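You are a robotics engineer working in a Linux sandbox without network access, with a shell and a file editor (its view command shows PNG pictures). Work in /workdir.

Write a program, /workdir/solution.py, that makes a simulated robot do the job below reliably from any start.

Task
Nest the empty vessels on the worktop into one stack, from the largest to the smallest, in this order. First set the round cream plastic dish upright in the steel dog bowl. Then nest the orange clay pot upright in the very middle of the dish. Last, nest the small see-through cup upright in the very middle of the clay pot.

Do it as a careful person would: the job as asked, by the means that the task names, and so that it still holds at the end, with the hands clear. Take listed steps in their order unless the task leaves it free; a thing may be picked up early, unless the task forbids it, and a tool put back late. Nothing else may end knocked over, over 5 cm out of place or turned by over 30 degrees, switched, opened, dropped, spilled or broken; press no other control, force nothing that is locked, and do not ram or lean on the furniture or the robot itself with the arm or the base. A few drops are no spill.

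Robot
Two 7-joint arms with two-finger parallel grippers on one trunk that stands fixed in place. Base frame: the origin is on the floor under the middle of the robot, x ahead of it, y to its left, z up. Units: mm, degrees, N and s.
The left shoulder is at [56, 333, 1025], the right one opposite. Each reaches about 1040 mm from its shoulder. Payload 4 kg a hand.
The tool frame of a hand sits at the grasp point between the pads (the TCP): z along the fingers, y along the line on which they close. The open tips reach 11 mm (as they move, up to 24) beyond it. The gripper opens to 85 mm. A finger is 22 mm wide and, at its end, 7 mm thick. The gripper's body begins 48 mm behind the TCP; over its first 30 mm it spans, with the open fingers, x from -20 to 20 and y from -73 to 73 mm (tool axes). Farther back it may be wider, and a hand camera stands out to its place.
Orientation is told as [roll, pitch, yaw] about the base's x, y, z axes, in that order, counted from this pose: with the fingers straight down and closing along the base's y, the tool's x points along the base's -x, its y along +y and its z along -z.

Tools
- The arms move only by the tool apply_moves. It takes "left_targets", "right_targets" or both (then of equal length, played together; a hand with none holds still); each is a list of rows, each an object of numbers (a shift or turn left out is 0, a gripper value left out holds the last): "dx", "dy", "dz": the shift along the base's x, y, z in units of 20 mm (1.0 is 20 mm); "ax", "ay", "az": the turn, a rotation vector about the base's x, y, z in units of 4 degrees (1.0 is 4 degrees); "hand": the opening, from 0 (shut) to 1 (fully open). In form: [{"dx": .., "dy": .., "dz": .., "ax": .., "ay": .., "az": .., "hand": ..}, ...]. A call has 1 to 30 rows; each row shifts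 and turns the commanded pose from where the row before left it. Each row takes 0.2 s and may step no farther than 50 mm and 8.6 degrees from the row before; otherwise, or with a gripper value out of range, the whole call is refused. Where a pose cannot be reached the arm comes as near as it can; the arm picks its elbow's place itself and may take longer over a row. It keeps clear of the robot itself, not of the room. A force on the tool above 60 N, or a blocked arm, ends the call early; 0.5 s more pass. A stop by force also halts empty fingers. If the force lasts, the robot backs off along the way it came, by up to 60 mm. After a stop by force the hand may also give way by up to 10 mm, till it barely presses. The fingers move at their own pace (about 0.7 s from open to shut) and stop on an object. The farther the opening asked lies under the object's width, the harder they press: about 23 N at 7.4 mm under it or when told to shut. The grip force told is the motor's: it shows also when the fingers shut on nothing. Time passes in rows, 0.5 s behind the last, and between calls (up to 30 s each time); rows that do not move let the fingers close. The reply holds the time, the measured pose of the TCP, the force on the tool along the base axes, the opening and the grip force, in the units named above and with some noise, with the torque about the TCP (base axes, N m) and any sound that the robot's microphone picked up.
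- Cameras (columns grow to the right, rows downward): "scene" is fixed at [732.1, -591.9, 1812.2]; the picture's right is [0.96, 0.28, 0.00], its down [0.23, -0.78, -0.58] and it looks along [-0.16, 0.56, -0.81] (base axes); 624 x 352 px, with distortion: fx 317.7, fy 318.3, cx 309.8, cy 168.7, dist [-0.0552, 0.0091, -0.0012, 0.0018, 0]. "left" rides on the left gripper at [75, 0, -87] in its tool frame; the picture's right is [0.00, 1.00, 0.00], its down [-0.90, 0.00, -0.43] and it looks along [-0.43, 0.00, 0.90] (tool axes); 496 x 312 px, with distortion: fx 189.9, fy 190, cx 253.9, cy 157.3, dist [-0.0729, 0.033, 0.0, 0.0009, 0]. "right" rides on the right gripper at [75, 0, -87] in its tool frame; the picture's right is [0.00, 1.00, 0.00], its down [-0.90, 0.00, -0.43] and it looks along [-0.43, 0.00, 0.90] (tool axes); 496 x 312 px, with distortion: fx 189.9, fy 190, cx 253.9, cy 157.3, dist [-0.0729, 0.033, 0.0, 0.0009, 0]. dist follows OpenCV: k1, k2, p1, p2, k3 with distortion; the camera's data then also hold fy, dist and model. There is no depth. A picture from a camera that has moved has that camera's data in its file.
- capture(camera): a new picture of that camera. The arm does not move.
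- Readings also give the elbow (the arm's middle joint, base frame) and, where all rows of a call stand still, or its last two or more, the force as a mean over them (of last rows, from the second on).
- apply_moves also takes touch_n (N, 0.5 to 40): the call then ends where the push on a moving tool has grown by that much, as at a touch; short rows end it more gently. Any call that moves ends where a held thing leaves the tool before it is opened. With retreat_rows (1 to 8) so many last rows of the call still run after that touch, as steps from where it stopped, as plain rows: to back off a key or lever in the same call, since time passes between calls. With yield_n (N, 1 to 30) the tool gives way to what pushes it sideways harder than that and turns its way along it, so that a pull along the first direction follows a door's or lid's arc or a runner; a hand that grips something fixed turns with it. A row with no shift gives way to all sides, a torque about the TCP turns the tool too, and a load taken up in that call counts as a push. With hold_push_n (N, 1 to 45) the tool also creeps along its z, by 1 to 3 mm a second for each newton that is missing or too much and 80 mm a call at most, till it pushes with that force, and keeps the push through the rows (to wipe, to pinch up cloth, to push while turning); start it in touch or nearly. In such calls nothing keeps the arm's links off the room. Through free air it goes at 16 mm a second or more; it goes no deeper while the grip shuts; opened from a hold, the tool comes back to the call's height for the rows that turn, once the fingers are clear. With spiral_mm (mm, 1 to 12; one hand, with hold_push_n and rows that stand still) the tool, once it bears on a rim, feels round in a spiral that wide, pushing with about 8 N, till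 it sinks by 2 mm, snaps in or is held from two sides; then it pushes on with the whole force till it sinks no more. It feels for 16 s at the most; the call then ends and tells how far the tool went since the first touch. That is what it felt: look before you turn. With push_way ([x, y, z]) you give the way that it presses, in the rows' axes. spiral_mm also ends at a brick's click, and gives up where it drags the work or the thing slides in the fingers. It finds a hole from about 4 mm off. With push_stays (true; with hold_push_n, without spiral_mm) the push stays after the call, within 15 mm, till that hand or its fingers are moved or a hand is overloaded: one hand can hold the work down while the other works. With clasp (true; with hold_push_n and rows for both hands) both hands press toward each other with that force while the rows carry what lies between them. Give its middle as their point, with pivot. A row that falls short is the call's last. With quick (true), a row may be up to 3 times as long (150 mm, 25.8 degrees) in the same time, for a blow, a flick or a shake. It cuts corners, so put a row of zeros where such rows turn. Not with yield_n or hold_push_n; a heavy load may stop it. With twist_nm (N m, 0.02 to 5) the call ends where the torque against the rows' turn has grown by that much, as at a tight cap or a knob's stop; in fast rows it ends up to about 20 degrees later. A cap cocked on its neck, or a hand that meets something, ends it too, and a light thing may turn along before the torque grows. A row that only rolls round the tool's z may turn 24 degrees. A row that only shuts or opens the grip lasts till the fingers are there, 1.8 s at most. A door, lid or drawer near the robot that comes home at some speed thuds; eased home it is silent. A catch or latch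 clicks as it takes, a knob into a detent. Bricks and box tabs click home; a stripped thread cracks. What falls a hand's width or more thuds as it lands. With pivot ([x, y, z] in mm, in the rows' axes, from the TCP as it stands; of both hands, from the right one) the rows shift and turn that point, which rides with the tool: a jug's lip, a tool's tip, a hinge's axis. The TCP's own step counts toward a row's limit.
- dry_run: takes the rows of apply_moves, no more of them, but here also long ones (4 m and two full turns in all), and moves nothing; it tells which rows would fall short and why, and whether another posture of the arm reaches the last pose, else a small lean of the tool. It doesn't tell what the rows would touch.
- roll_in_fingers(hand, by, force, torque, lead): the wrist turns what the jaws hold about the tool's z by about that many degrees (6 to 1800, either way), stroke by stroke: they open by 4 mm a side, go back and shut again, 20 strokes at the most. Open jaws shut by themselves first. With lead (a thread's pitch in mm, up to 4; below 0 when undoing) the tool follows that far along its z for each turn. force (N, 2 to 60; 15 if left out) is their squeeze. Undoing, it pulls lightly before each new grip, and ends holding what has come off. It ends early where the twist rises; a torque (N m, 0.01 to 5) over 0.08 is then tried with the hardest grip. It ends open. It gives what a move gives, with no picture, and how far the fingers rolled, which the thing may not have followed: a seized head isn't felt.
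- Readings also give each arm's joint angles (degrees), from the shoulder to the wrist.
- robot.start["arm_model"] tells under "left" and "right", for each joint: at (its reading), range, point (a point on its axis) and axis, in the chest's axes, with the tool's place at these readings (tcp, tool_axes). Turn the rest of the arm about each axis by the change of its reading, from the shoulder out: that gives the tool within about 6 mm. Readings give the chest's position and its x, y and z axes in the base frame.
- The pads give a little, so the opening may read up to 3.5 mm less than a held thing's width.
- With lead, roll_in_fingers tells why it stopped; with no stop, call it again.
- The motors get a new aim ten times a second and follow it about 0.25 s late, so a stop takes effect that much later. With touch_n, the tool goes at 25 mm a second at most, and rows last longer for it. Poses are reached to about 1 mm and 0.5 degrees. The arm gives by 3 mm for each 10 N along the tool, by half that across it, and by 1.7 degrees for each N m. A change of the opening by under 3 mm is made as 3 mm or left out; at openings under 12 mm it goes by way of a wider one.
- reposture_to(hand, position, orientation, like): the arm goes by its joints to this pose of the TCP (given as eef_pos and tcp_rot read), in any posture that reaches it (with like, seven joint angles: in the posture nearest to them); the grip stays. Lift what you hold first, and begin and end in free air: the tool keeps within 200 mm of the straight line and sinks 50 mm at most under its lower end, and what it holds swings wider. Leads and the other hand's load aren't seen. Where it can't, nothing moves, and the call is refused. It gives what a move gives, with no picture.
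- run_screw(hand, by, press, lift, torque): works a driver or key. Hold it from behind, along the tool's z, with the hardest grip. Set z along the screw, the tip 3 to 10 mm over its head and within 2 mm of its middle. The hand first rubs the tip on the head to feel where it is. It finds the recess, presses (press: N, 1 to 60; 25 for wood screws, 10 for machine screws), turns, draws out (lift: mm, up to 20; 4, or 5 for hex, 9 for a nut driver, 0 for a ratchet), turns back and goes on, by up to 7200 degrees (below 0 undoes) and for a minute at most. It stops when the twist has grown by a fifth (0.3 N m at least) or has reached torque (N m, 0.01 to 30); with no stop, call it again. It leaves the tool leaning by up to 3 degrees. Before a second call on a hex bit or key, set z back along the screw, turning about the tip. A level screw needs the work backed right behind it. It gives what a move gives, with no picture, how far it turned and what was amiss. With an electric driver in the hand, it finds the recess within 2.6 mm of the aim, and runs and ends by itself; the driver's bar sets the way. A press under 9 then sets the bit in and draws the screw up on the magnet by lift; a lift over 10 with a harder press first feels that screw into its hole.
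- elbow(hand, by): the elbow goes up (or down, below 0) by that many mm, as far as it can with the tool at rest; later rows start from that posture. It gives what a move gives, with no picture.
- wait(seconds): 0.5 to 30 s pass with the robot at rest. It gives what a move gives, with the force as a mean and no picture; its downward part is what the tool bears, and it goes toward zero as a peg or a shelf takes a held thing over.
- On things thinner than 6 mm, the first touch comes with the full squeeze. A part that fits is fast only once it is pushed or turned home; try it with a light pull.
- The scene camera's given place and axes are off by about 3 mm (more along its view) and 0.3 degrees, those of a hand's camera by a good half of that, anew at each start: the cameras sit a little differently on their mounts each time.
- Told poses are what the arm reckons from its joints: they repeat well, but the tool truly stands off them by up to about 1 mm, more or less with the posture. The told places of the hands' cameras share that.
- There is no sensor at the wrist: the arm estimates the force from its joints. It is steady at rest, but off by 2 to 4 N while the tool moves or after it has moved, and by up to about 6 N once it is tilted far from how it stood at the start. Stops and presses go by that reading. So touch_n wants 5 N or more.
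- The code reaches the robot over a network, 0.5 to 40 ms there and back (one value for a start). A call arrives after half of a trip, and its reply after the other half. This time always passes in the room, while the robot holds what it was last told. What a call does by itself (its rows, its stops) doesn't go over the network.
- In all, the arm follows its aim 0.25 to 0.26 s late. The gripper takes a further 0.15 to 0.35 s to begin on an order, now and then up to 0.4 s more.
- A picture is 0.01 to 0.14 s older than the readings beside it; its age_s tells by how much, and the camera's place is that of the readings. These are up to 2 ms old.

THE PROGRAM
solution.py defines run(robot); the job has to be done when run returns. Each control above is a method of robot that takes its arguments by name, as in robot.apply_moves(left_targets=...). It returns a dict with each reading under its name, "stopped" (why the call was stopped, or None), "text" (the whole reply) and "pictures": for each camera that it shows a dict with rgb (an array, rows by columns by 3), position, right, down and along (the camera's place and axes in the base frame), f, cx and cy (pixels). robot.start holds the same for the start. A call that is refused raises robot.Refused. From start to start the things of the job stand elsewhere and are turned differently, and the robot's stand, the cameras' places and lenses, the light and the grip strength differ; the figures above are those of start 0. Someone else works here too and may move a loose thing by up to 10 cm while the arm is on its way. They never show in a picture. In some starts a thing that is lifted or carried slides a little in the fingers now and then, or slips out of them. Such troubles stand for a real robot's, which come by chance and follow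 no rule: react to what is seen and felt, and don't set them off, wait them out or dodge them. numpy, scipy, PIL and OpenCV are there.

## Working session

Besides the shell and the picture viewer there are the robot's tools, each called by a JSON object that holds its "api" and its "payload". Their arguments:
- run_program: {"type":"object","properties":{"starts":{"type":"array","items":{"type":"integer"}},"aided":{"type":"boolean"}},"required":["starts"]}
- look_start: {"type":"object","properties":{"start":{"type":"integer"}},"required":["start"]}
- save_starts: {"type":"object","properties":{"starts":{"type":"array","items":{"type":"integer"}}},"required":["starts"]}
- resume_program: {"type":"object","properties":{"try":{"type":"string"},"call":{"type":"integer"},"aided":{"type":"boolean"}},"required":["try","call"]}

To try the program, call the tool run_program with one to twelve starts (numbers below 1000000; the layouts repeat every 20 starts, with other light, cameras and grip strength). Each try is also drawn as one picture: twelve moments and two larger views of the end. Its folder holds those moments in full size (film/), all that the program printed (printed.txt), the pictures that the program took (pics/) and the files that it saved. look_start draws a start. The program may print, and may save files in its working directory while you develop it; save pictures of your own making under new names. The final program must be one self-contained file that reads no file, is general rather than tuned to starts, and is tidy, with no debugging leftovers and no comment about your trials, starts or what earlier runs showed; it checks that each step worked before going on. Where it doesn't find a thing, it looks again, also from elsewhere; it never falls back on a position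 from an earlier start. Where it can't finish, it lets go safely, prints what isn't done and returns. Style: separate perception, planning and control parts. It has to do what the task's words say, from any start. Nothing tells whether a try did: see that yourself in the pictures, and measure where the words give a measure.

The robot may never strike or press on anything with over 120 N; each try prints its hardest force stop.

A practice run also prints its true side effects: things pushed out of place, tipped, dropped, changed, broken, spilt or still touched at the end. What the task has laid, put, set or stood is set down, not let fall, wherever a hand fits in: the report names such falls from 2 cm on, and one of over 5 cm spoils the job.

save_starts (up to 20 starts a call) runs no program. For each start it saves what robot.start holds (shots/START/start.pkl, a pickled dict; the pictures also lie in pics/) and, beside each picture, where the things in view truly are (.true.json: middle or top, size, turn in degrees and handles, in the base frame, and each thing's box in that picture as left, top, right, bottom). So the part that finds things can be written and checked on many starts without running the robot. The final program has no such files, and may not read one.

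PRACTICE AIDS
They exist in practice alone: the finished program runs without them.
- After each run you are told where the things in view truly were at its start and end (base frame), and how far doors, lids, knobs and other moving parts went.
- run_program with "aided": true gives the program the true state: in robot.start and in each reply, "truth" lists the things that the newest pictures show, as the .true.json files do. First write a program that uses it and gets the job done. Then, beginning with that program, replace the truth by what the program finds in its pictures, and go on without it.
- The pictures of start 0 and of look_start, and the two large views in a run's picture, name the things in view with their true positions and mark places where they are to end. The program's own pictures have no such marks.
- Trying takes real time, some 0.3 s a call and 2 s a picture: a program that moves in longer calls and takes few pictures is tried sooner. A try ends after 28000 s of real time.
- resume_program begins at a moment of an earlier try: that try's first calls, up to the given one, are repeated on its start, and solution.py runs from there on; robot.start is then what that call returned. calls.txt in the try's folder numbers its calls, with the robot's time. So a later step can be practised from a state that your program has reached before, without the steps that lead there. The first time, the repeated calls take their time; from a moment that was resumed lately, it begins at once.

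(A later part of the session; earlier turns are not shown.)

{"api": "run_program", "payload": {"starts": [110,111,112,113,114,115,116,117,118,119]}}

```text
start 110: the program ran to its end; ended at 273 s after 143 calls; force stops 0; side effects: none; picture: runs/025_start110/film.png
truly, at the start (base frame, mm): soaking dish middle [695.0, 275.0, 934.0], turned -90.0 degrees; dog bowl middle [645.0, -237.0, 937.0], turned -177.0 degrees; clay pot middle [573.0, -46.0, 950.0], turned -14.0 degrees; dosing cup middle [565.0, 105.0, 939.0], turned 161.0 degrees; washer programme dial middle [305.0, -106.0, 809.0], turned to 0.0 degrees (shut 0.0, open 315.0); iron plug middle [574.0, 301.0, 925.0], turned -140.0 degrees; washer start key middle [304.0, -196.0, 796.0], slid to -0.0 (shut 0.0, open 2.0); washer temperature key middle [303.0, 126.0, 790.0], slid to -0.0 (shut 0.0, open 2.0); washer spin key middle [303.0, 91.0, 790.0], slid to -0.0 (shut 0.0, open 2.0); iron cord middle [657.0, 326.0, 991.0]; soap drawer middle [382.0, 257.0, 790.0], slid to 0.0 (shut 0.0, open 190.0); washer extra rinse key middle [303.0, 48.0, 790.0], slid to -0.0 (shut 0.0, open 2.0); washer delay key middle [303.0, 0.0, 790.0], slid to -0.0 (shut 0.0, open 2.0)
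truly, at the end (base frame, mm): soaking dish middle [645.0, -236.0, 938.0], turned -65.0 degrees; dog bowl middle [645.0, -237.0, 937.0], turned -177.0 degrees; clay pot middle [642.0, -235.0, 958.0], turned -23.0 degrees; dosing cup middle [642.0, -235.0, 951.0], turned 158.0 degrees; iron cord middle [657.0, 326.0, 991.0]; iron plug middle [574.0, 301.0, 925.0], turned -140.0 degrees
truly, parts that move: washer programme dial turns from 0 (shut) to 315 (open) degrees: 0 at the start, 0 to 0 on the way, 0 at the end; washer start key slides from 0 (shut) to 2 (open) mm: -0 at the start, -0 to -0 on the way, -0 at the end; washer temperature key slides from 0 (shut) to 2 (open) mm: -0 at the start, -0 to -0 on the way, -0 at the end; washer spin key slides from 0 (shut) to 2 (open) mm: -0 at the start, -0 to -0 on the way, -0 at the end; soap drawer slides from 0 (shut) to 190 (open) mm: 0 at the start, 0 to 0 on the way, 0 at the end; washer extra rinse key slides from 0 (shut) to 2 (open) mm: -0 at the start, -0 to -0 on the way, -0 at the end; washer delay key slides from 0 (shut) to 2 (open) mm: -0 at the start, -0 to -0 on the way, -0 at the end; washer spur switch turns from -10 (shut) to 10 (open) degrees: 10 at the start, 10 to 10 on the way, 10 at the end
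The stack is complete.

start 111: the program ran to its end; ended at 247 s after 142 calls; force stops 0; side effects: none; picture: runs/025_start111/film.png
truly, at the start (base frame, mm): soaking dish middle [845.0, 325.0, 934.0], turned -90.0 degrees; dog bowl middle [547.0, -111.0, 937.0], turned 99.0 degrees; clay pot middle [546.0, 92.0, 950.0], turned -151.0 degrees; dosing cup middle [758.0, 113.0, 939.0], turned 61.0 degrees; washer programme dial middle [455.0, -56.0, 809.0], turned to 0.0 degrees (shut 0.0, open 315.0); washer start key middle [454.0, -146.0, 796.0], slid to -0.0 (shut 0.0, open 2.0); washer delay key middle [453.0, 50.0, 790.0], slid to -0.0 (shut 0.0, open 2.0); washer extra rinse key middle [453.0, 98.0, 790.0], slid to -0.0 (shut 0.0, open 2.0); washer temperature key middle [453.0, 176.0, 790.0], slid to -0.0 (shut 0.0, open 2.0); washer spin key middle [453.0, 141.0, 790.0], slid to -0.0 (shut 0.0, open 2.0)
truly, at the end (base frame, mm): soaking dish middle [548.0, -110.0, 938.0], turned -88.0 degrees; dog bowl middle [547.0, -111.0, 937.0], turned 99.0 degrees; clay pot middle [549.0, -111.0, 958.0], turned -153.0 degrees; dosing cup middle [549.0, -111.0, 951.0], turned 53.0 degrees
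truly, parts that move: washer programme dial turns from 0 (shut) to 315 (open) degrees: 0 at the start, 0 to 0 on the way, 0 at the end; washer start key slides from 0 (shut) to 2 (open) mm: -0 at the start, -0 to -0 on the way, -0 at the end; washer delay key slides from 0 (shut) to 2 (open) mm: -0 at the start, -0 to -0 on the way, -0 at the end; washer extra rinse key slides from 0 (shut) to 2 (open) mm: -0 at the start, -0 to -0 on the way, -0 at the end; washer temperature key slides from 0 (shut) to 2 (open) mm: -0 at the start, -0 to -0 on the way, -0 at the end; washer spin key slides from 0 (shut) to 2 (open) mm: -0 at the start, -0 to -0 on the way, -0 at the end; black iron heat dial turns from 0 (shut) to 240 (open) degrees: 0 at the start, 0 to 0 on the way, 0 at the end; soap drawer slides from 0 (shut) to 190 (open) mm: 0 at the start, 0 to 0 on the way, 0 at the end
The stack is complete.

start 112: the program ran to its end; ended at 378 s after 172 calls; force stops 0; side effects: none; picture: runs/025_start112/film.png
truly, at the start (base frame, mm): soaking dish middle [695.0, 225.0, 934.0], turned -90.0 degrees; dog bowl middle [423.0, -302.0, 937.0], turned -96.0 degrees; clay pot middle [567.0, 0.0, 950.0], turned 0.0 degrees; dosing cup middle [667.0, 33.0, 939.0], turned -22.0 degrees; iron plug middle [574.0, 251.0, 925.0], turned -140.0 degrees; washer programme dial middle [305.0, -156.0, 809.0], turned to 0.0 degrees (shut 0.0, open 315.0); iron cord middle [657.0, 276.0, 991.0]; soap drawer middle [382.0, 207.0, 790.0], slid to 0.0 (shut 0.0, open 190.0); washer temperature key middle [303.0, 76.0, 790.0], slid to -0.0 (shut 0.0, open 2.0); washer delay key middle [303.0, -50.0, 790.0], slid to -0.0 (shut 0.0, open 2.0); washer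 start key middle [304.0, -246.0, 796.0], slid to -0.0 (shut 0.0, open 2.0); washer spin key middle [303.0, 41.0, 790.0], slid to -0.0 (shut 0.0, open 2.0); washer extra rinse key middle [303.0, -2.0, 790.0], slid to -0.0 (shut 0.0, open 2.0)
truly, at the end (base frame, mm): soaking dish middle [426.0, -304.0, 938.0], turned -81.0 degrees; dog bowl middle [423.0, -302.0, 937.0], turned -96.0 degrees; clay pot middle [427.0, -304.0, 958.0], turned -6.0 degrees; dosing cup middle [427.0, -304.0, 951.0], turned 19.0 degrees; iron cord middle [657.0, 276.0, 991.0]; iron plug middle [574.0, 251.0, 925.0], turned -140.0 degrees
truly, parts that move: washer programme dial turns from 0 (shut) to 315 (open) degrees: 0 at the start, 0 to 0 on the way, 0 at the end; soap drawer slides from 0 (shut) to 190 (open) mm: 0 at the start, 0 to 0 on the way, 0 at the end; washer temperature key slides from 0 (shut) to 2 (open) mm: -0 at the start, -0 to -0 on the way, -0 at the end; washer delay key slides from 0 (shut) to 2 (open) mm: -0 at the start, -0 to -0 on the way, -0 at the end; washer start key slides from 0 (shut) to 2 (open) mm: -0 at the start, -0 to -0 on the way, -0 at the end; washer spin key slides from 0 (shut) to 2 (open) mm: -0 at the start, -0 to -0 on the way, -0 at the end; washer extra rinse key slides from 0 (shut) to 2 (open) mm: -0 at the start, -0 to -0 on the way, -0 at the end; black iron heat dial turns from 0 (shut) to 240 (open) degrees: 0 at the start, 0 to 0 on the way, 0 at the end
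The stack is complete.

start 113: the program ran to its end; ended at 296 s after 159 calls; force stops 0; side effects: none; picture: runs/025_start113/film.png
truly, at the start (base frame, mm): soaking dish middle [795.0, 225.0, 934.0], turned -90.0 degrees; dog bowl middle [559.0, -307.0, 937.0], turned -121.0 degrees; clay pot middle [464.0, 168.0, 950.0], turned 26.0 degrees; dosing cup middle [686.0, 14.0, 939.0], turned 0.0 degrees; washer programme dial middle [405.0, -156.0, 809.0], turned to 0.0 degrees (shut 0.0, open 315.0); washer delay key middle [403.0, -50.0, 790.0], slid to -0.0 (shut 0.0, open 2.0); washer extra rinse key middle [403.0, -2.0, 790.0], slid to -0.0 (shut 0.0, open 2.0); washer spin key middle [403.0, 41.0, 790.0], slid to -0.0 (shut 0.0, open 2.0); washer temperature key middle [403.0, 76.0, 790.0], slid to -0.0 (shut 0.0, open 2.0); washer start key middle [404.0, -246.0, 796.0], slid to -0.0 (shut 0.0, open 2.0)
truly, at the end (base frame, mm): soaking dish middle [560.0, -306.0, 938.0], turned -81.0 degrees; dog bowl middle [559.0, -307.0, 937.0], turned -121.0 degrees; clay pot middle [561.0, -308.0, 958.0], turned 36.0 degrees; dosing cup middle [560.0, -308.0, 951.0], turned 1.0 degrees
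truly, parts that move: washer programme dial turns from 0 (shut) to 315 (open) degrees: 0 at the start, 0 to 0 on the way, 0 at the end; washer delay key slides from 0 (shut) to 2 (open) mm: -0 at the start, -0 to -0 on the way, -0 at the end; washer extra rinse key slides from 0 (shut) to 2 (open) mm: -0 at the start, -0 to -0 on the way, -0 at the end; washer spin key slides from 0 (shut) to 2 (open) mm: -0 at the start, -0 to -0 on the way, -0 at the end; washer temperature key slides from 0 (shut) to 2 (open) mm: -0 at the start, -0 to -0 on the way, -0 at the end; washer start key slides from 0 (shut) to 2 (open) mm: -0 at the start, -0 to -0 on the way, -0 at the end; black iron heat dial turns from 0 (shut) to 240 (open) degrees: 0 at the start, 0 to 0 on the way, 0 at the end; soap drawer slides from 0 (shut) to 190 (open) mm: 0 at the start, 0 to 0 on the way, 0 at the end
The stack is complete.

start 114: the program ran to its end; ended at 259 s after 136 calls; force stops 0; side effects: none; picture: runs/025_start114/film.png
truly, at the start (base frame, mm): soaking dish middle [745.0, 225.0, 934.0], turned -90.0 degrees; dog bowl middle [423.0, -175.0, 937.0], turned 89.0 degrees; clay pot middle [400.0, 25.0, 950.0], turned 151.0 degrees; dosing cup middle [577.0, 65.0, 939.0], turned -30.0 degrees; washer programme dial middle [355.0, -156.0, 809.0], turned to 0.0 degrees (shut 0.0, open 315.0); washer delay key middle [353.0, -50.0, 790.0], slid to -0.0 (shut 0.0, open 2.0); washer start key middle [354.0, -246.0, 796.0], slid to -0.0 (shut 0.0, open 2.0); washer extra rinse key middle [353.0, -2.0, 790.0], slid to -0.0 (shut 0.0, open 2.0); iron plug middle [624.0, 251.0, 925.0], turned -140.0 degrees; washer spin key middle [353.0, 41.0, 790.0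], slid to -0.0 (shut 0.0, open 2.0); soap drawer middle [432.0, 207.0, 790.0], slid to 0.0 (shut 0.0, open 190.0); washer temperature key middle [353.0, 76.0, 790.0], slid to -0.0 (shut 0.0, open 2.0); iron cord middle [707.0, 276.0, 991.0]
truly, at the end (base frame, mm): soaking dish middle [422.0, -174.0, 938.0], turned -79.0 degrees; dog bowl middle [423.0, -175.0, 937.0], turned 89.0 degrees; clay pot middle [422.0, -172.0, 958.0], turned 144.0 degrees; dosing cup middle [422.0, -172.0, 951.0], turned -31.0 degrees
truly, parts that move: washer programme dial turns from 0 (shut) to 315 (open) degrees: 0 at the start, 0 to 0 on the way, 0 at the end; washer delay key slides from 0 (shut) to 2 (open) mm: -0 at the start, -0 to -0 on the way, -0 at the end; washer start key slides from 0 (shut) to 2 (open) mm: -0 at the start, -0 to -0 on the way, -0 at the end; washer extra rinse key slides from 0 (shut) to 2 (open) mm: -0 at the start, -0 to -0 on the way, -0 at the end; washer spin key slides from 0 (shut) to 2 (open) mm: -0 at the start, -0 to -0 on the way, -0 at the end; soap drawer slides from 0 (shut) to 190 (open) mm: 0 at the start, 0 to 0 on the way, 0 at the end; washer temperature key slides from 0 (shut) to 2 (open) mm: -0 at the start, -0 to -0 on the way, -0 at the end; black iron heat dial turns from 0 (shut) to 240 (open) degrees: 0 at the start, 0 to 0 on the way, 0 at the end
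The stack is complete.

start 115: the program ran to its end; ended at 433 s after 198 calls; force stops 0; side effects: none; picture: runs/025_start115/film.png
truly, at the start (base frame, mm): soaking dish middle [695.0, 225.0, 934.0], turned -90.0 degrees; dog bowl middle [536.0, -227.0, 937.0], turned -41.0 degrees; clay pot middle [500.0, 84.0, 950.0], turned 112.0 degrees; dosing cup middle [677.0, 15.0, 939.0], turned -161.0 degrees; washer programme dial middle [305.0, -156.0, 809.0], turned to 0.0 degrees (shut 0.0, open 315.0); iron plug middle [574.0, 251.0, 925.0], turned -140.0 degrees; washer delay key middle [303.0, -50.0, 790.0], slid to -0.0 (shut 0.0, open 2.0); washer extra rinse key middle [303.0, -2.0, 790.0], slid to -0.0 (shut 0.0, open 2.0); iron cord middle [657.0, 276.0, 991.0]; soap drawer middle [382.0, 207.0, 790.0], slid to 0.0 (shut 0.0, open 190.0); washer spin key middle [303.0, 41.0, 790.0], slid to -0.0 (shut 0.0, open 2.0); washer start key middle [304.0, -246.0, 796.0], slid to -0.0 (shut 0.0, open 2.0); washer temperature key middle [303.0, 76.0, 790.0], slid to -0.0 (shut 0.0, open 2.0)
truly, at the end (base frame, mm): soaking dish middle [535.0, -226.0, 938.0], turned -76.0 degrees; dog bowl middle [536.0, -227.0, 937.0], turned -41.0 degrees; clay pot middle [535.0, -225.0, 958.0], turned 113.0 degrees; dosing cup middle [534.0, -226.0, 951.0], turned -169.0 degrees; iron cord middle [657.0, 276.0, 991.0]; iron plug middle [574.0, 251.0, 925.0], turned -140.0 degrees
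truly, parts that move: washer programme dial turns from 0 (shut) to 315 (open) degrees: 0 at the start, 0 to 0 on the way, 0 at the end; washer delay key slides from 0 (shut) to 2 (open) mm: -0 at the start, -0 to -0 on the way, -0 at the end; washer extra rinse key slides from 0 (shut) to 2 (open) mm: -0 at the start, -0 to -0 on the way, -0 at the end; soap drawer slides from 0 (shut) to 190 (open) mm: 0 at the start, 0 to 0 on the way, 0 at the end; washer spin key slides from 0 (shut) to 2 (open) mm: -0 at the start, -0 to -0 on the way, -0 at the end; washer start key slides from 0 (shut) to 2 (open) mm: -0 at the start, -0 to -0 on the way, -0 at the end; washer temperature key slides from 0 (shut) to 2 (open) mm: -0 at the start, -0 to -0 on the way, -0 at the end; black iron heat dial turns from 0 (shut) to 240 (open) degrees: 0 at the start, 0 to 0 on the way, 0 at the end
Looking again: the dish is not where the hand should hold it.
The stack is complete.

start 116: the program ran to its end; ended at 290 s after 168 calls; force stops 0; side effects: none; picture: runs/025_start116/film.png
truly, at the start (base frame, mm): soaking dish middle [745.0, 225.0, 934.0], turned -90.0 degrees; dog bowl middle [575.0, -218.0, 937.0], turned 75.0 degrees; clay pot middle [398.0, 24.0, 950.0], turned 86.0 degrees; dosing cup middle [638.0, 102.0, 939.0], turned 81.0 degrees; washer programme dial middle [355.0, -156.0, 809.0], turned to 0.0 degrees (shut 0.0, open 315.0); washer delay key middle [353.0, -50.0, 790.0], slid to -0.0 (shut 0.0, open 2.0); washer start key middle [354.0, -246.0, 796.0], slid to -0.0 (shut 0.0, open 2.0); washer extra rinse key middle [353.0, -2.0, 790.0], slid to -0.0 (shut 0.0, open 2.0); iron plug middle [624.0, 251.0, 925.0], turned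 -140.0 degrees; washer temperature key middle [353.0, 76.0, 790.0], slid to -0.0 (shut 0.0, open 2.0); washer spin key middle [353.0, 41.0, 790.0], slid to -0.0 (shut 0.0, open 2.0); soap drawer middle [432.0, 207.0, 790.0], slid to 0.0 (shut 0.0, open 190.0); iron cord middle [707.0, 276.0, 991.0]
truly, at the end (base frame, mm): soaking dish middle [576.0, -221.0, 938.0], turned -64.0 degrees; dog bowl middle [575.0, -218.0, 937.0], turned 75.0 degrees; clay pot middle [575.0, -220.0, 958.0], turned 86.0 degrees; dosing cup middle [575.0, -220.0, 951.0], turned 89.0 degrees
truly, parts that move: washer programme dial turns from 0 (shut) to 315 (open) degrees: 0 at the start, 0 to 0 on the way, 0 at the end; washer delay key slides from 0 (shut) to 2 (open) mm: -0 at the start, -0 to -0 on the way, -0 at the end; washer start key slides from 0 (shut) to 2 (open) mm: -0 at the start, -0 to -0 on the way, -0 at the end; washer extra rinse key slides from 0 (shut) to 2 (open) mm: -0 at the start, -0 to -0 on the way, -0 at the end; washer temperature key slides from 0 (shut) to 2 (open) mm: -0 at the start, -0 to -0 on the way, -0 at the end; washer spin key slides from 0 (shut) to 2 (open) mm: -0 at the start, -0 to -0 on the way, -0 at the end; soap drawer slides from 0 (shut) to 190 (open) mm: 0 at the start, 0 to 0 on the way, 0 at the end; black iron heat dial turns from 0 (shut) to 240 (open) degrees: 0 at the start, 0 to 0 on the way, 0 at the end
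The stack is complete.

start 117: the program ran to its end; ended at 327 s after 170 calls; force stops 0; side effects: none; picture: runs/025_start117/film.png
truly, at the start (base frame, mm): soaking dish middle [745.0, 225.0, 934.0], turned -90.0 degrees; dog bowl middle [673.0, -217.0, 937.0], turned 116.0 degrees; clay pot middle [459.0, 196.0, 950.0], turned 84.0 degrees; dosing cup middle [521.0, 51.0, 939.0], turned -171.0 degrees; washer programme dial middle [355.0, -156.0, 809.0], turned to 0.0 degrees (shut 0.0, open 315.0); washer delay key middle [353.0, -50.0, 790.0], slid to -0.0 (shut 0.0, open 2.0); washer extra rinse key middle [353.0, -2.0, 790.0], slid to -0.0 (shut 0.0, open 2.0); washer spin key middle [353.0, 41.0, 790.0], slid to -0.0 (shut 0.0, open 2.0); iron plug middle [624.0, 251.0, 925.0], turned -140.0 degrees; washer temperature key middle [353.0, 76.0, 790.0], slid to -0.0 (shut 0.0, open 2.0); soap drawer middle [432.0, 207.0, 790.0], slid to 0.0 (shut 0.0, open 190.0); washer start key middle [354.0, -246.0, 796.0], slid to -0.0 (shut 0.0, open 2.0); iron cord middle [707.0, 276.0, 991.0]
truly, at the end (base frame, mm): soaking dish middle [676.0, -213.0, 938.0], turned -99.0 degrees; dog bowl middle [673.0, -217.0, 937.0], turned 116.0 degrees; clay pot middle [676.0, -213.0, 958.0], turned 97.0 degrees; dosing cup middle [676.0, -213.0, 951.0], turned -174.0 degrees
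truly, parts that move: washer programme dial turns from 0 (shut) to 315 (open) degrees: 0 at the start, 0 to 0 on the way, 0 at the end; washer delay key slides from 0 (shut) to 2 (open) mm: -0 at the start, -0 to -0 on the way, -0 at the end; washer extra rinse key slides from 0 (shut) to 2 (open) mm: -0 at the start, -0 to -0 on the way, -0 at the end; washer spin key slides from 0 (shut) to 2 (open) mm: -0 at the start, -0 to -0 on the way, -0 at the end; washer temperature key slides from 0 (shut) to 2 (open) mm: -0 at the start, -0 to -0 on the way, -0 at the end; soap drawer slides from 0 (shut) to 190 (open) mm: 0 at the start, 0 to 0 on the way, 0 at the end; washer start key slides from 0 (shut) to 2 (open) mm: -0 at the start, -0 to -0 on the way, -0 at the end; washer spur switch turns from -10 (shut) to 10 (open) degrees: 10 at the start, 10 to 10 on the way, 10 at the end
The stack is complete.

start 118: the program ran to its end; ended at 270 s after 147 calls; force stops 0; side effects: none; picture: runs/025_start118/film.png
truly, at the start (base frame, mm): soaking dish middle [695.0, 275.0, 934.0], turned -90.0 degrees; dog bowl middle [401.0, -258.0, 937.0], turned 153.0 degrees; clay pot middle [439.0, 17.0, 950.0], turned 17.0 degrees; dosing cup middle [591.0, 61.0, 939.0], turned -122.0 degrees; iron plug middle [574.0, 301.0, 925.0], turned -140.0 degrees; iron cord middle [657.0, 326.0, 991.0]; washer programme dial middle [305.0, -106.0, 809.0], turned to 0.0 degrees (shut 0.0, open 315.0); soap drawer middle [382.0, 257.0, 790.0], slid to 0.0 (shut 0.0, open 190.0); bleach cap middle [818.0, 312.0, 1178.0], turned -66.0 degrees; black iron heat dial middle [759.0, 403.0, 1030.0], turned to 0.0 degrees (shut 0.0, open 240.0)
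truly, at the end (base frame, mm): soaking dish middle [402.0, -259.0, 938.0], turned -65.0 degrees; dog bowl middle [401.0, -258.0, 937.0], turned 153.0 degrees; clay pot middle [402.0, -257.0, 958.0], turned 22.0 degrees; dosing cup middle [402.0, -257.0, 951.0], turned -120.0 degrees; iron cord middle [657.0, 326.0, 991.0]; iron plug middle [574.0, 301.0, 925.0], turned -140.0 degrees
truly, parts that move: washer programme dial turns from 0 (shut) to 315 (open) degrees: 0 at the start, 0 to 0 on the way, 0 at the end; soap drawer slides from 0 (shut) to 190 (open) mm: 0 at the start, 0 to 0 on the way, 0 at the end; black iron heat dial turns from 0 (shut) to 240 (open) degrees: 0 at the start, 0 to 0 on the way, 0 at the end; right tiled wall socket switch turns from -10 (shut) to 10 (open) degrees: -10 at the start, -10 to -10 on the way, -10 at the end; washer spur switch turns from -10 (shut) to 10 (open) degrees: 10 at the start, 10 to 10 on the way, 10 at the end; washer start key slides from 0 (shut) to 2 (open) mm: -0 at the start, -0 to -0 on the way, -0 at the end
The stack is complete.

start 119: the program ran to its end; ended at 315 s after 176 calls; force stops 0; side effects: none; picture: runs/025_start119/film.png
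truly, at the start (base frame, mm): soaking dish middle [695.0, 275.0, 934.0], turned -90.0 degrees; dog bowl middle [630.0, -279.0, 937.0], turned -154.0 degrees; clay pot middle [348.0, 88.0, 950.0], turned -33.0 degrees; dosing cup middle [663.0, 57.0, 939.0], turned -46.0 degrees; washer programme dial middle [305.0, -106.0, 809.0], turned to 0.0 degrees (shut 0.0, open 315.0); iron plug middle [574.0, 301.0, 925.0], turned -140.0 degrees; washer delay key middle [303.0, 0.0, 790.0], slid to -0.0 (shut 0.0, open 2.0); washer start key middle [304.0, -196.0, 796.0], slid to -0.0 (shut 0.0, open 2.0); iron cord middle [657.0, 326.0, 991.0]; washer extra rinse key middle [303.0, 48.0, 790.0], slid to -0.0 (shut 0.0, open 2.0); soap drawer middle [382.0, 257.0, 790.0], slid to 0.0 (shut 0.0, open 190.0)
truly, at the end (base frame, mm): soaking dish middle [631.0, -281.0, 938.0], turned -75.0 degrees; dog bowl middle [630.0, -281.0, 937.0], turned -154.0 degrees; clay pot middle [630.0, -281.0, 958.0], turned -43.0 degrees; dosing cup middle [629.0, -281.0, 951.0], turned -40.0 degrees; iron cord middle [657.0, 326.0, 991.0]; iron plug middle [574.0, 301.0, 925.0], turned -140.0 degrees
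truly, parts that move: washer programme dial turns from 0 (shut) to 315 (open) degrees: 0 at the start, 0 to 0 on the way, 0 at the end; washer delay key slides from 0 (shut) to 2 (open) mm: -0 at the start, -0 to -0 on the way, -0 at the end; washer start key slides from 0 (shut) to 2 (open) mm: -0 at the start, -0 to -0 on the way, -0 at the end; washer extra rinse key slides from 0 (shut) to 2 (open) mm: -0 at the start, -0 to -0 on the way, -0 at the end; soap drawer slides from 0 (shut) to 190 (open) mm: 0 at the start, 0 to 0 on the way, 0 at the end; black iron heat dial turns from 0 (shut) to 240 (open) degrees: 0 at the start, 0 to 0 on the way, 0 at the end; washer spur switch turns from -10 (shut) to 10 (open) degrees: 10 at the start, 10 to 10 on the way, 10 at the end
Looking again: the clay pot or something near it has been moved.
The stack is complete.
```

```bash
cd /workdir; python3 - <<'E'
import glob,numpy as np
from PIL import Image,ImageDraw
ims=[]
for n in range(100,120):
    d=glob.glob(f'runs/02[45]_start{n}')[0]
    im=Image.open(sorted(glob.glob(d+'/film/*.png'))[-1]).convert('RGB')
    w,h=im.size
    im=im.crop((int(w*.3),int(h*.08),int(w*.85),h)).resize((320,300)); ImageDraw.Draw(im).text((4,4),str(n),fill='red'); ims.append(im)
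M=Image.new('RGB',(1600,1200))
for i,im in enumerate(ims): M.paste(im,(i%5*320,i//5*300))
M.save('/tmp/ends.png')
E
ls runs/025_start115/pics | grep png | tr '\n' ' '; echo; ls runs/024_start102/pics | grep png | tr '\n' ' '; echo; ls runs/024_start100/pics | grep png | tr '\n' ' '; cat runs/025_start115/printed.txt
```

```text
000_left.png 000_right.png 000_scene.png 005_scene.png 008_right.png 010_right.png 015_left.png 017_left.png 023_right.png 026_right.png 029_right.png 031_right.png 039_scene.png 043_right.png 045_right.png 052_left.png 058_right.png 061_right.png 063_right.png 066_right.png 068_right.png 070_right.png 071_right.png 079_scene.png 084_right.png 090_left.png 098_right.png 100_right.png 102_right.png 109_scene.png 113_right.png 119_left.png 124_left.png 126_left.png 129_left.png 131_left.png 133_left.png 135_left.png 139_left.png 146_scene.png 149_right.png 156_left.png 162_right.png 164_right.png 167_right.png 169_right.png 171_right.png 173_right.png 176_right.png 181_right.png 185_scene.png 189_right.png 194_left.png 201_right.png 203_right.png 205_right.png 207_right.png 209_right.png 212_right.png 215_right.png 222_scene.png 226_right.png 
000_left.png 000_right.png 000_scene.png 005_scene.png 008_right.png 010_right.png 016_left.png 018_left.png 025_left.png 028_left.png 030_left.png 038_scene.png 042_right.png 050_left.png 057_left.png 059_left.png 062_left.png 064_left.png 066_left.png 070_left.png 076_left.png 084_scene.png 087_right.png 095_left.png 102_right.png 105_right.png 107_right.png 109_right.png 111_right.png 114_right.png 117_right.png 122_right.png 128_scene.png 132_right.png 138_right.png 140_right.png 142_right.png 146_right.png 150_right.png 155_scene.png 159_right.png 165_left.png 172_right.png 174_right.png 176_right.png 178_right.png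 180_right.png 183_right.png 186_right.png 194_scene.png 198_right.png 
000_left.png 000_right.png 000_scene.png 005_scene.png 007_right.png 010_right.png 015_left.png 017_left.png 024_left.png 027_left.png 029_left.png 037_scene.png 041_right.png 049_left.png 057_right.png 059_right.png 062_right.png 064_right.png 066_right.png 069_right.png 075_scene.png 080_right.png 085_right.png 091_right.png 093_right.png 095_right.png 097_right.png 100_right.png 102_right.png 106_right.png 114_scene.png 118_right.png 124_left.png 132_right.png 134_right.png 139_scene.png 143_right.png 149_left.png 157_right.png 159_right.png 161_right.png 163_right.png 165_right.png 169_right.png 172_right.png 176_right.png 181_scene.png 185_right.png 191_left.png 197_right.png 199_right.png 202_right.png 204_right.png 206_right.png 208_right.png 211_right.png 219_scene.png 223_right.png Looking again: the dish is not where the hand should hold it.
The stack is complete.
```

View /tmp/ends.png

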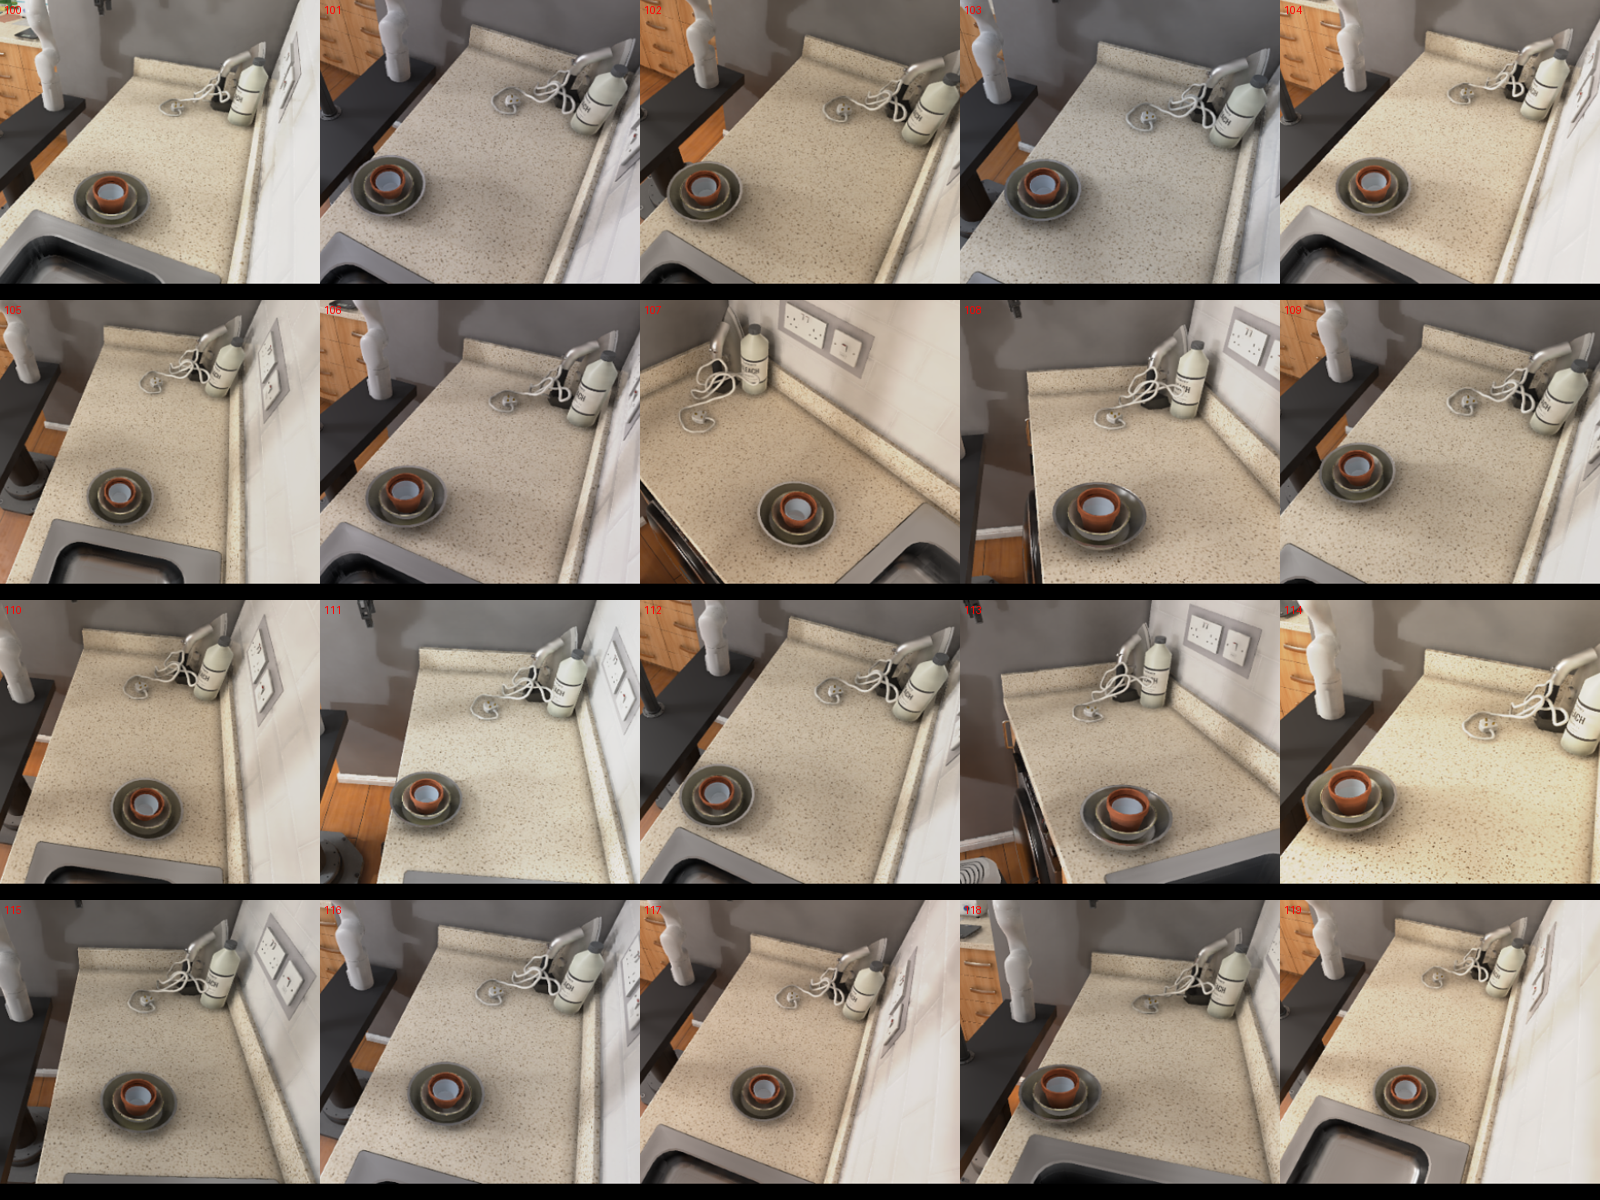

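```bash
cd /workdir && ls runs/024_start108/pics | grep png | tr '\n' ' '; python3 - <<'E'
import glob
from PIL import Image,ImageDraw
rows=[(100,['064_right','066_right','069_right','075_scene','085_right']),(102,['128_scene','138_right','140_right','142_right','146_right']),(115,['100_right','102_right','109_scene','113_right','119_left'])]
M=Image.new('RGB',(5*372,3*234))
for r,(n,fs) in enumerate(rows):
    d=glob.glob(f'runs/02[45]_start{n}')[0]
    for c,f in enumerate(fs):
        im=Image.open(f'{d}/pics/{f}.png').convert('RGB').resize((372,234)); ImageDraw.Draw(im).text((4,4),f'{n} {f}',fill='red'); M.paste(im,(c*372,r*234))
M.save('/tmp/ev.png')
E
```

```text
000_left.png 000_right.png 000_scene.png 005_scene.png 007_scene.png 011_right.png 013_right.png 018_left.png 020_left.png 027_left.png 029_left.png 034_scene.png 036_scene.png 041_right.png 049_left.png 057_right.png 059_right.png 062_right.png 070_scene.png 072_scene.png 077_left.png 082_left.png 088_left.png 090_left.png 092_left.png 095_left.png 097_left.png 099_left.png 105_scene.png 107_scene.png 113_right.png 120_left.png 126_left.png 128_left.png 130_left.png 132_left.png 134_left.png 137_left.png 140_left.png 148_scene.png 150_scene.png 154_right.png 161_left.png 168_right.png 170_right.png 172_right.png 174_right.png 176_right.png 179_right.png 182_right.png 187_right.png 193_right.png 198_scene.png 200_scene.png 205_right.png 210_right.png 215_right.png 217_right.png 219_right.png 221_right.png 223_right.png 226_right.png 229_right.png 236_scene.png 238_scene.png 243_right.png 
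```

View /tmp/ev.png

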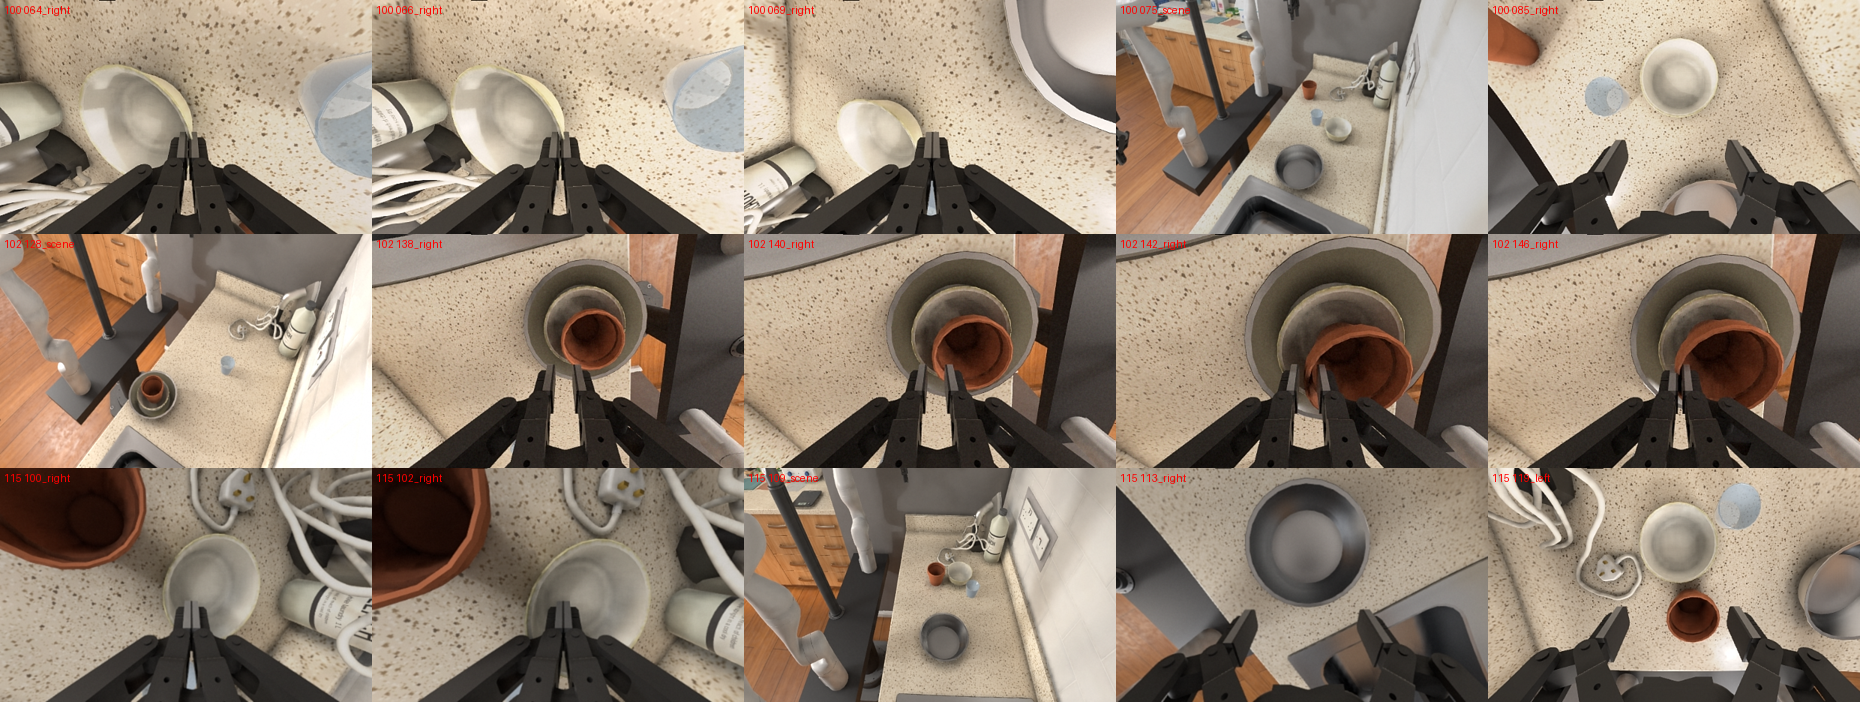

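```bash
cd /workdir && python3 - <<'E'
import glob
from PIL import Image,ImageDraw
rows=[(102,['111_right','114_right','117_right','122_right','132_right']),(115,['063_right','066_right','068_right','070_right','071_right']),(115,['039_scene','052_left','079_scene','090_left','098_right']),(108,['095_left','097_left','099_left','107_scene','120_left'])]
M=Image.new('RGB',(5*372,len(rows)*234))
for r,(n,fs) in enumerate(rows):
    d=glob.glob(f'runs/02[45]_start{n}')[0]
    for c,f in enumerate(fs):
        im=Image.open(f'{d}/pics/{f}.png').convert('RGB').resize((372,234)); ImageDraw.Draw(im).text((4,4),f'{n} {f}',fill='red'); M.paste(im,(c*372,r*234))
M.save('/tmp/ev.png')
E
sed -n 95,112p runs/024_start102/calls.txt | tr '\n' ';'
```

```text
95 197.6 s apply_moves;96 198.8 s apply_moves;97 200.2 s apply_moves;98 200.2 s capture;99 202.1 s apply_moves;100 203.3 s apply_moves;101 204.2 s apply_moves;102 208.0 s reposture_to;103 208.0 s capture;104 215.7 s reposture_to;105 217.7 s apply_moves;106 218.8 s apply_moves;107 218.9 s capture;108 221.5 s apply_moves;109 222.8 s reposture_to;110 224.7 s apply_moves;111 225.9 s apply_moves;112 225.9 s capture;
```

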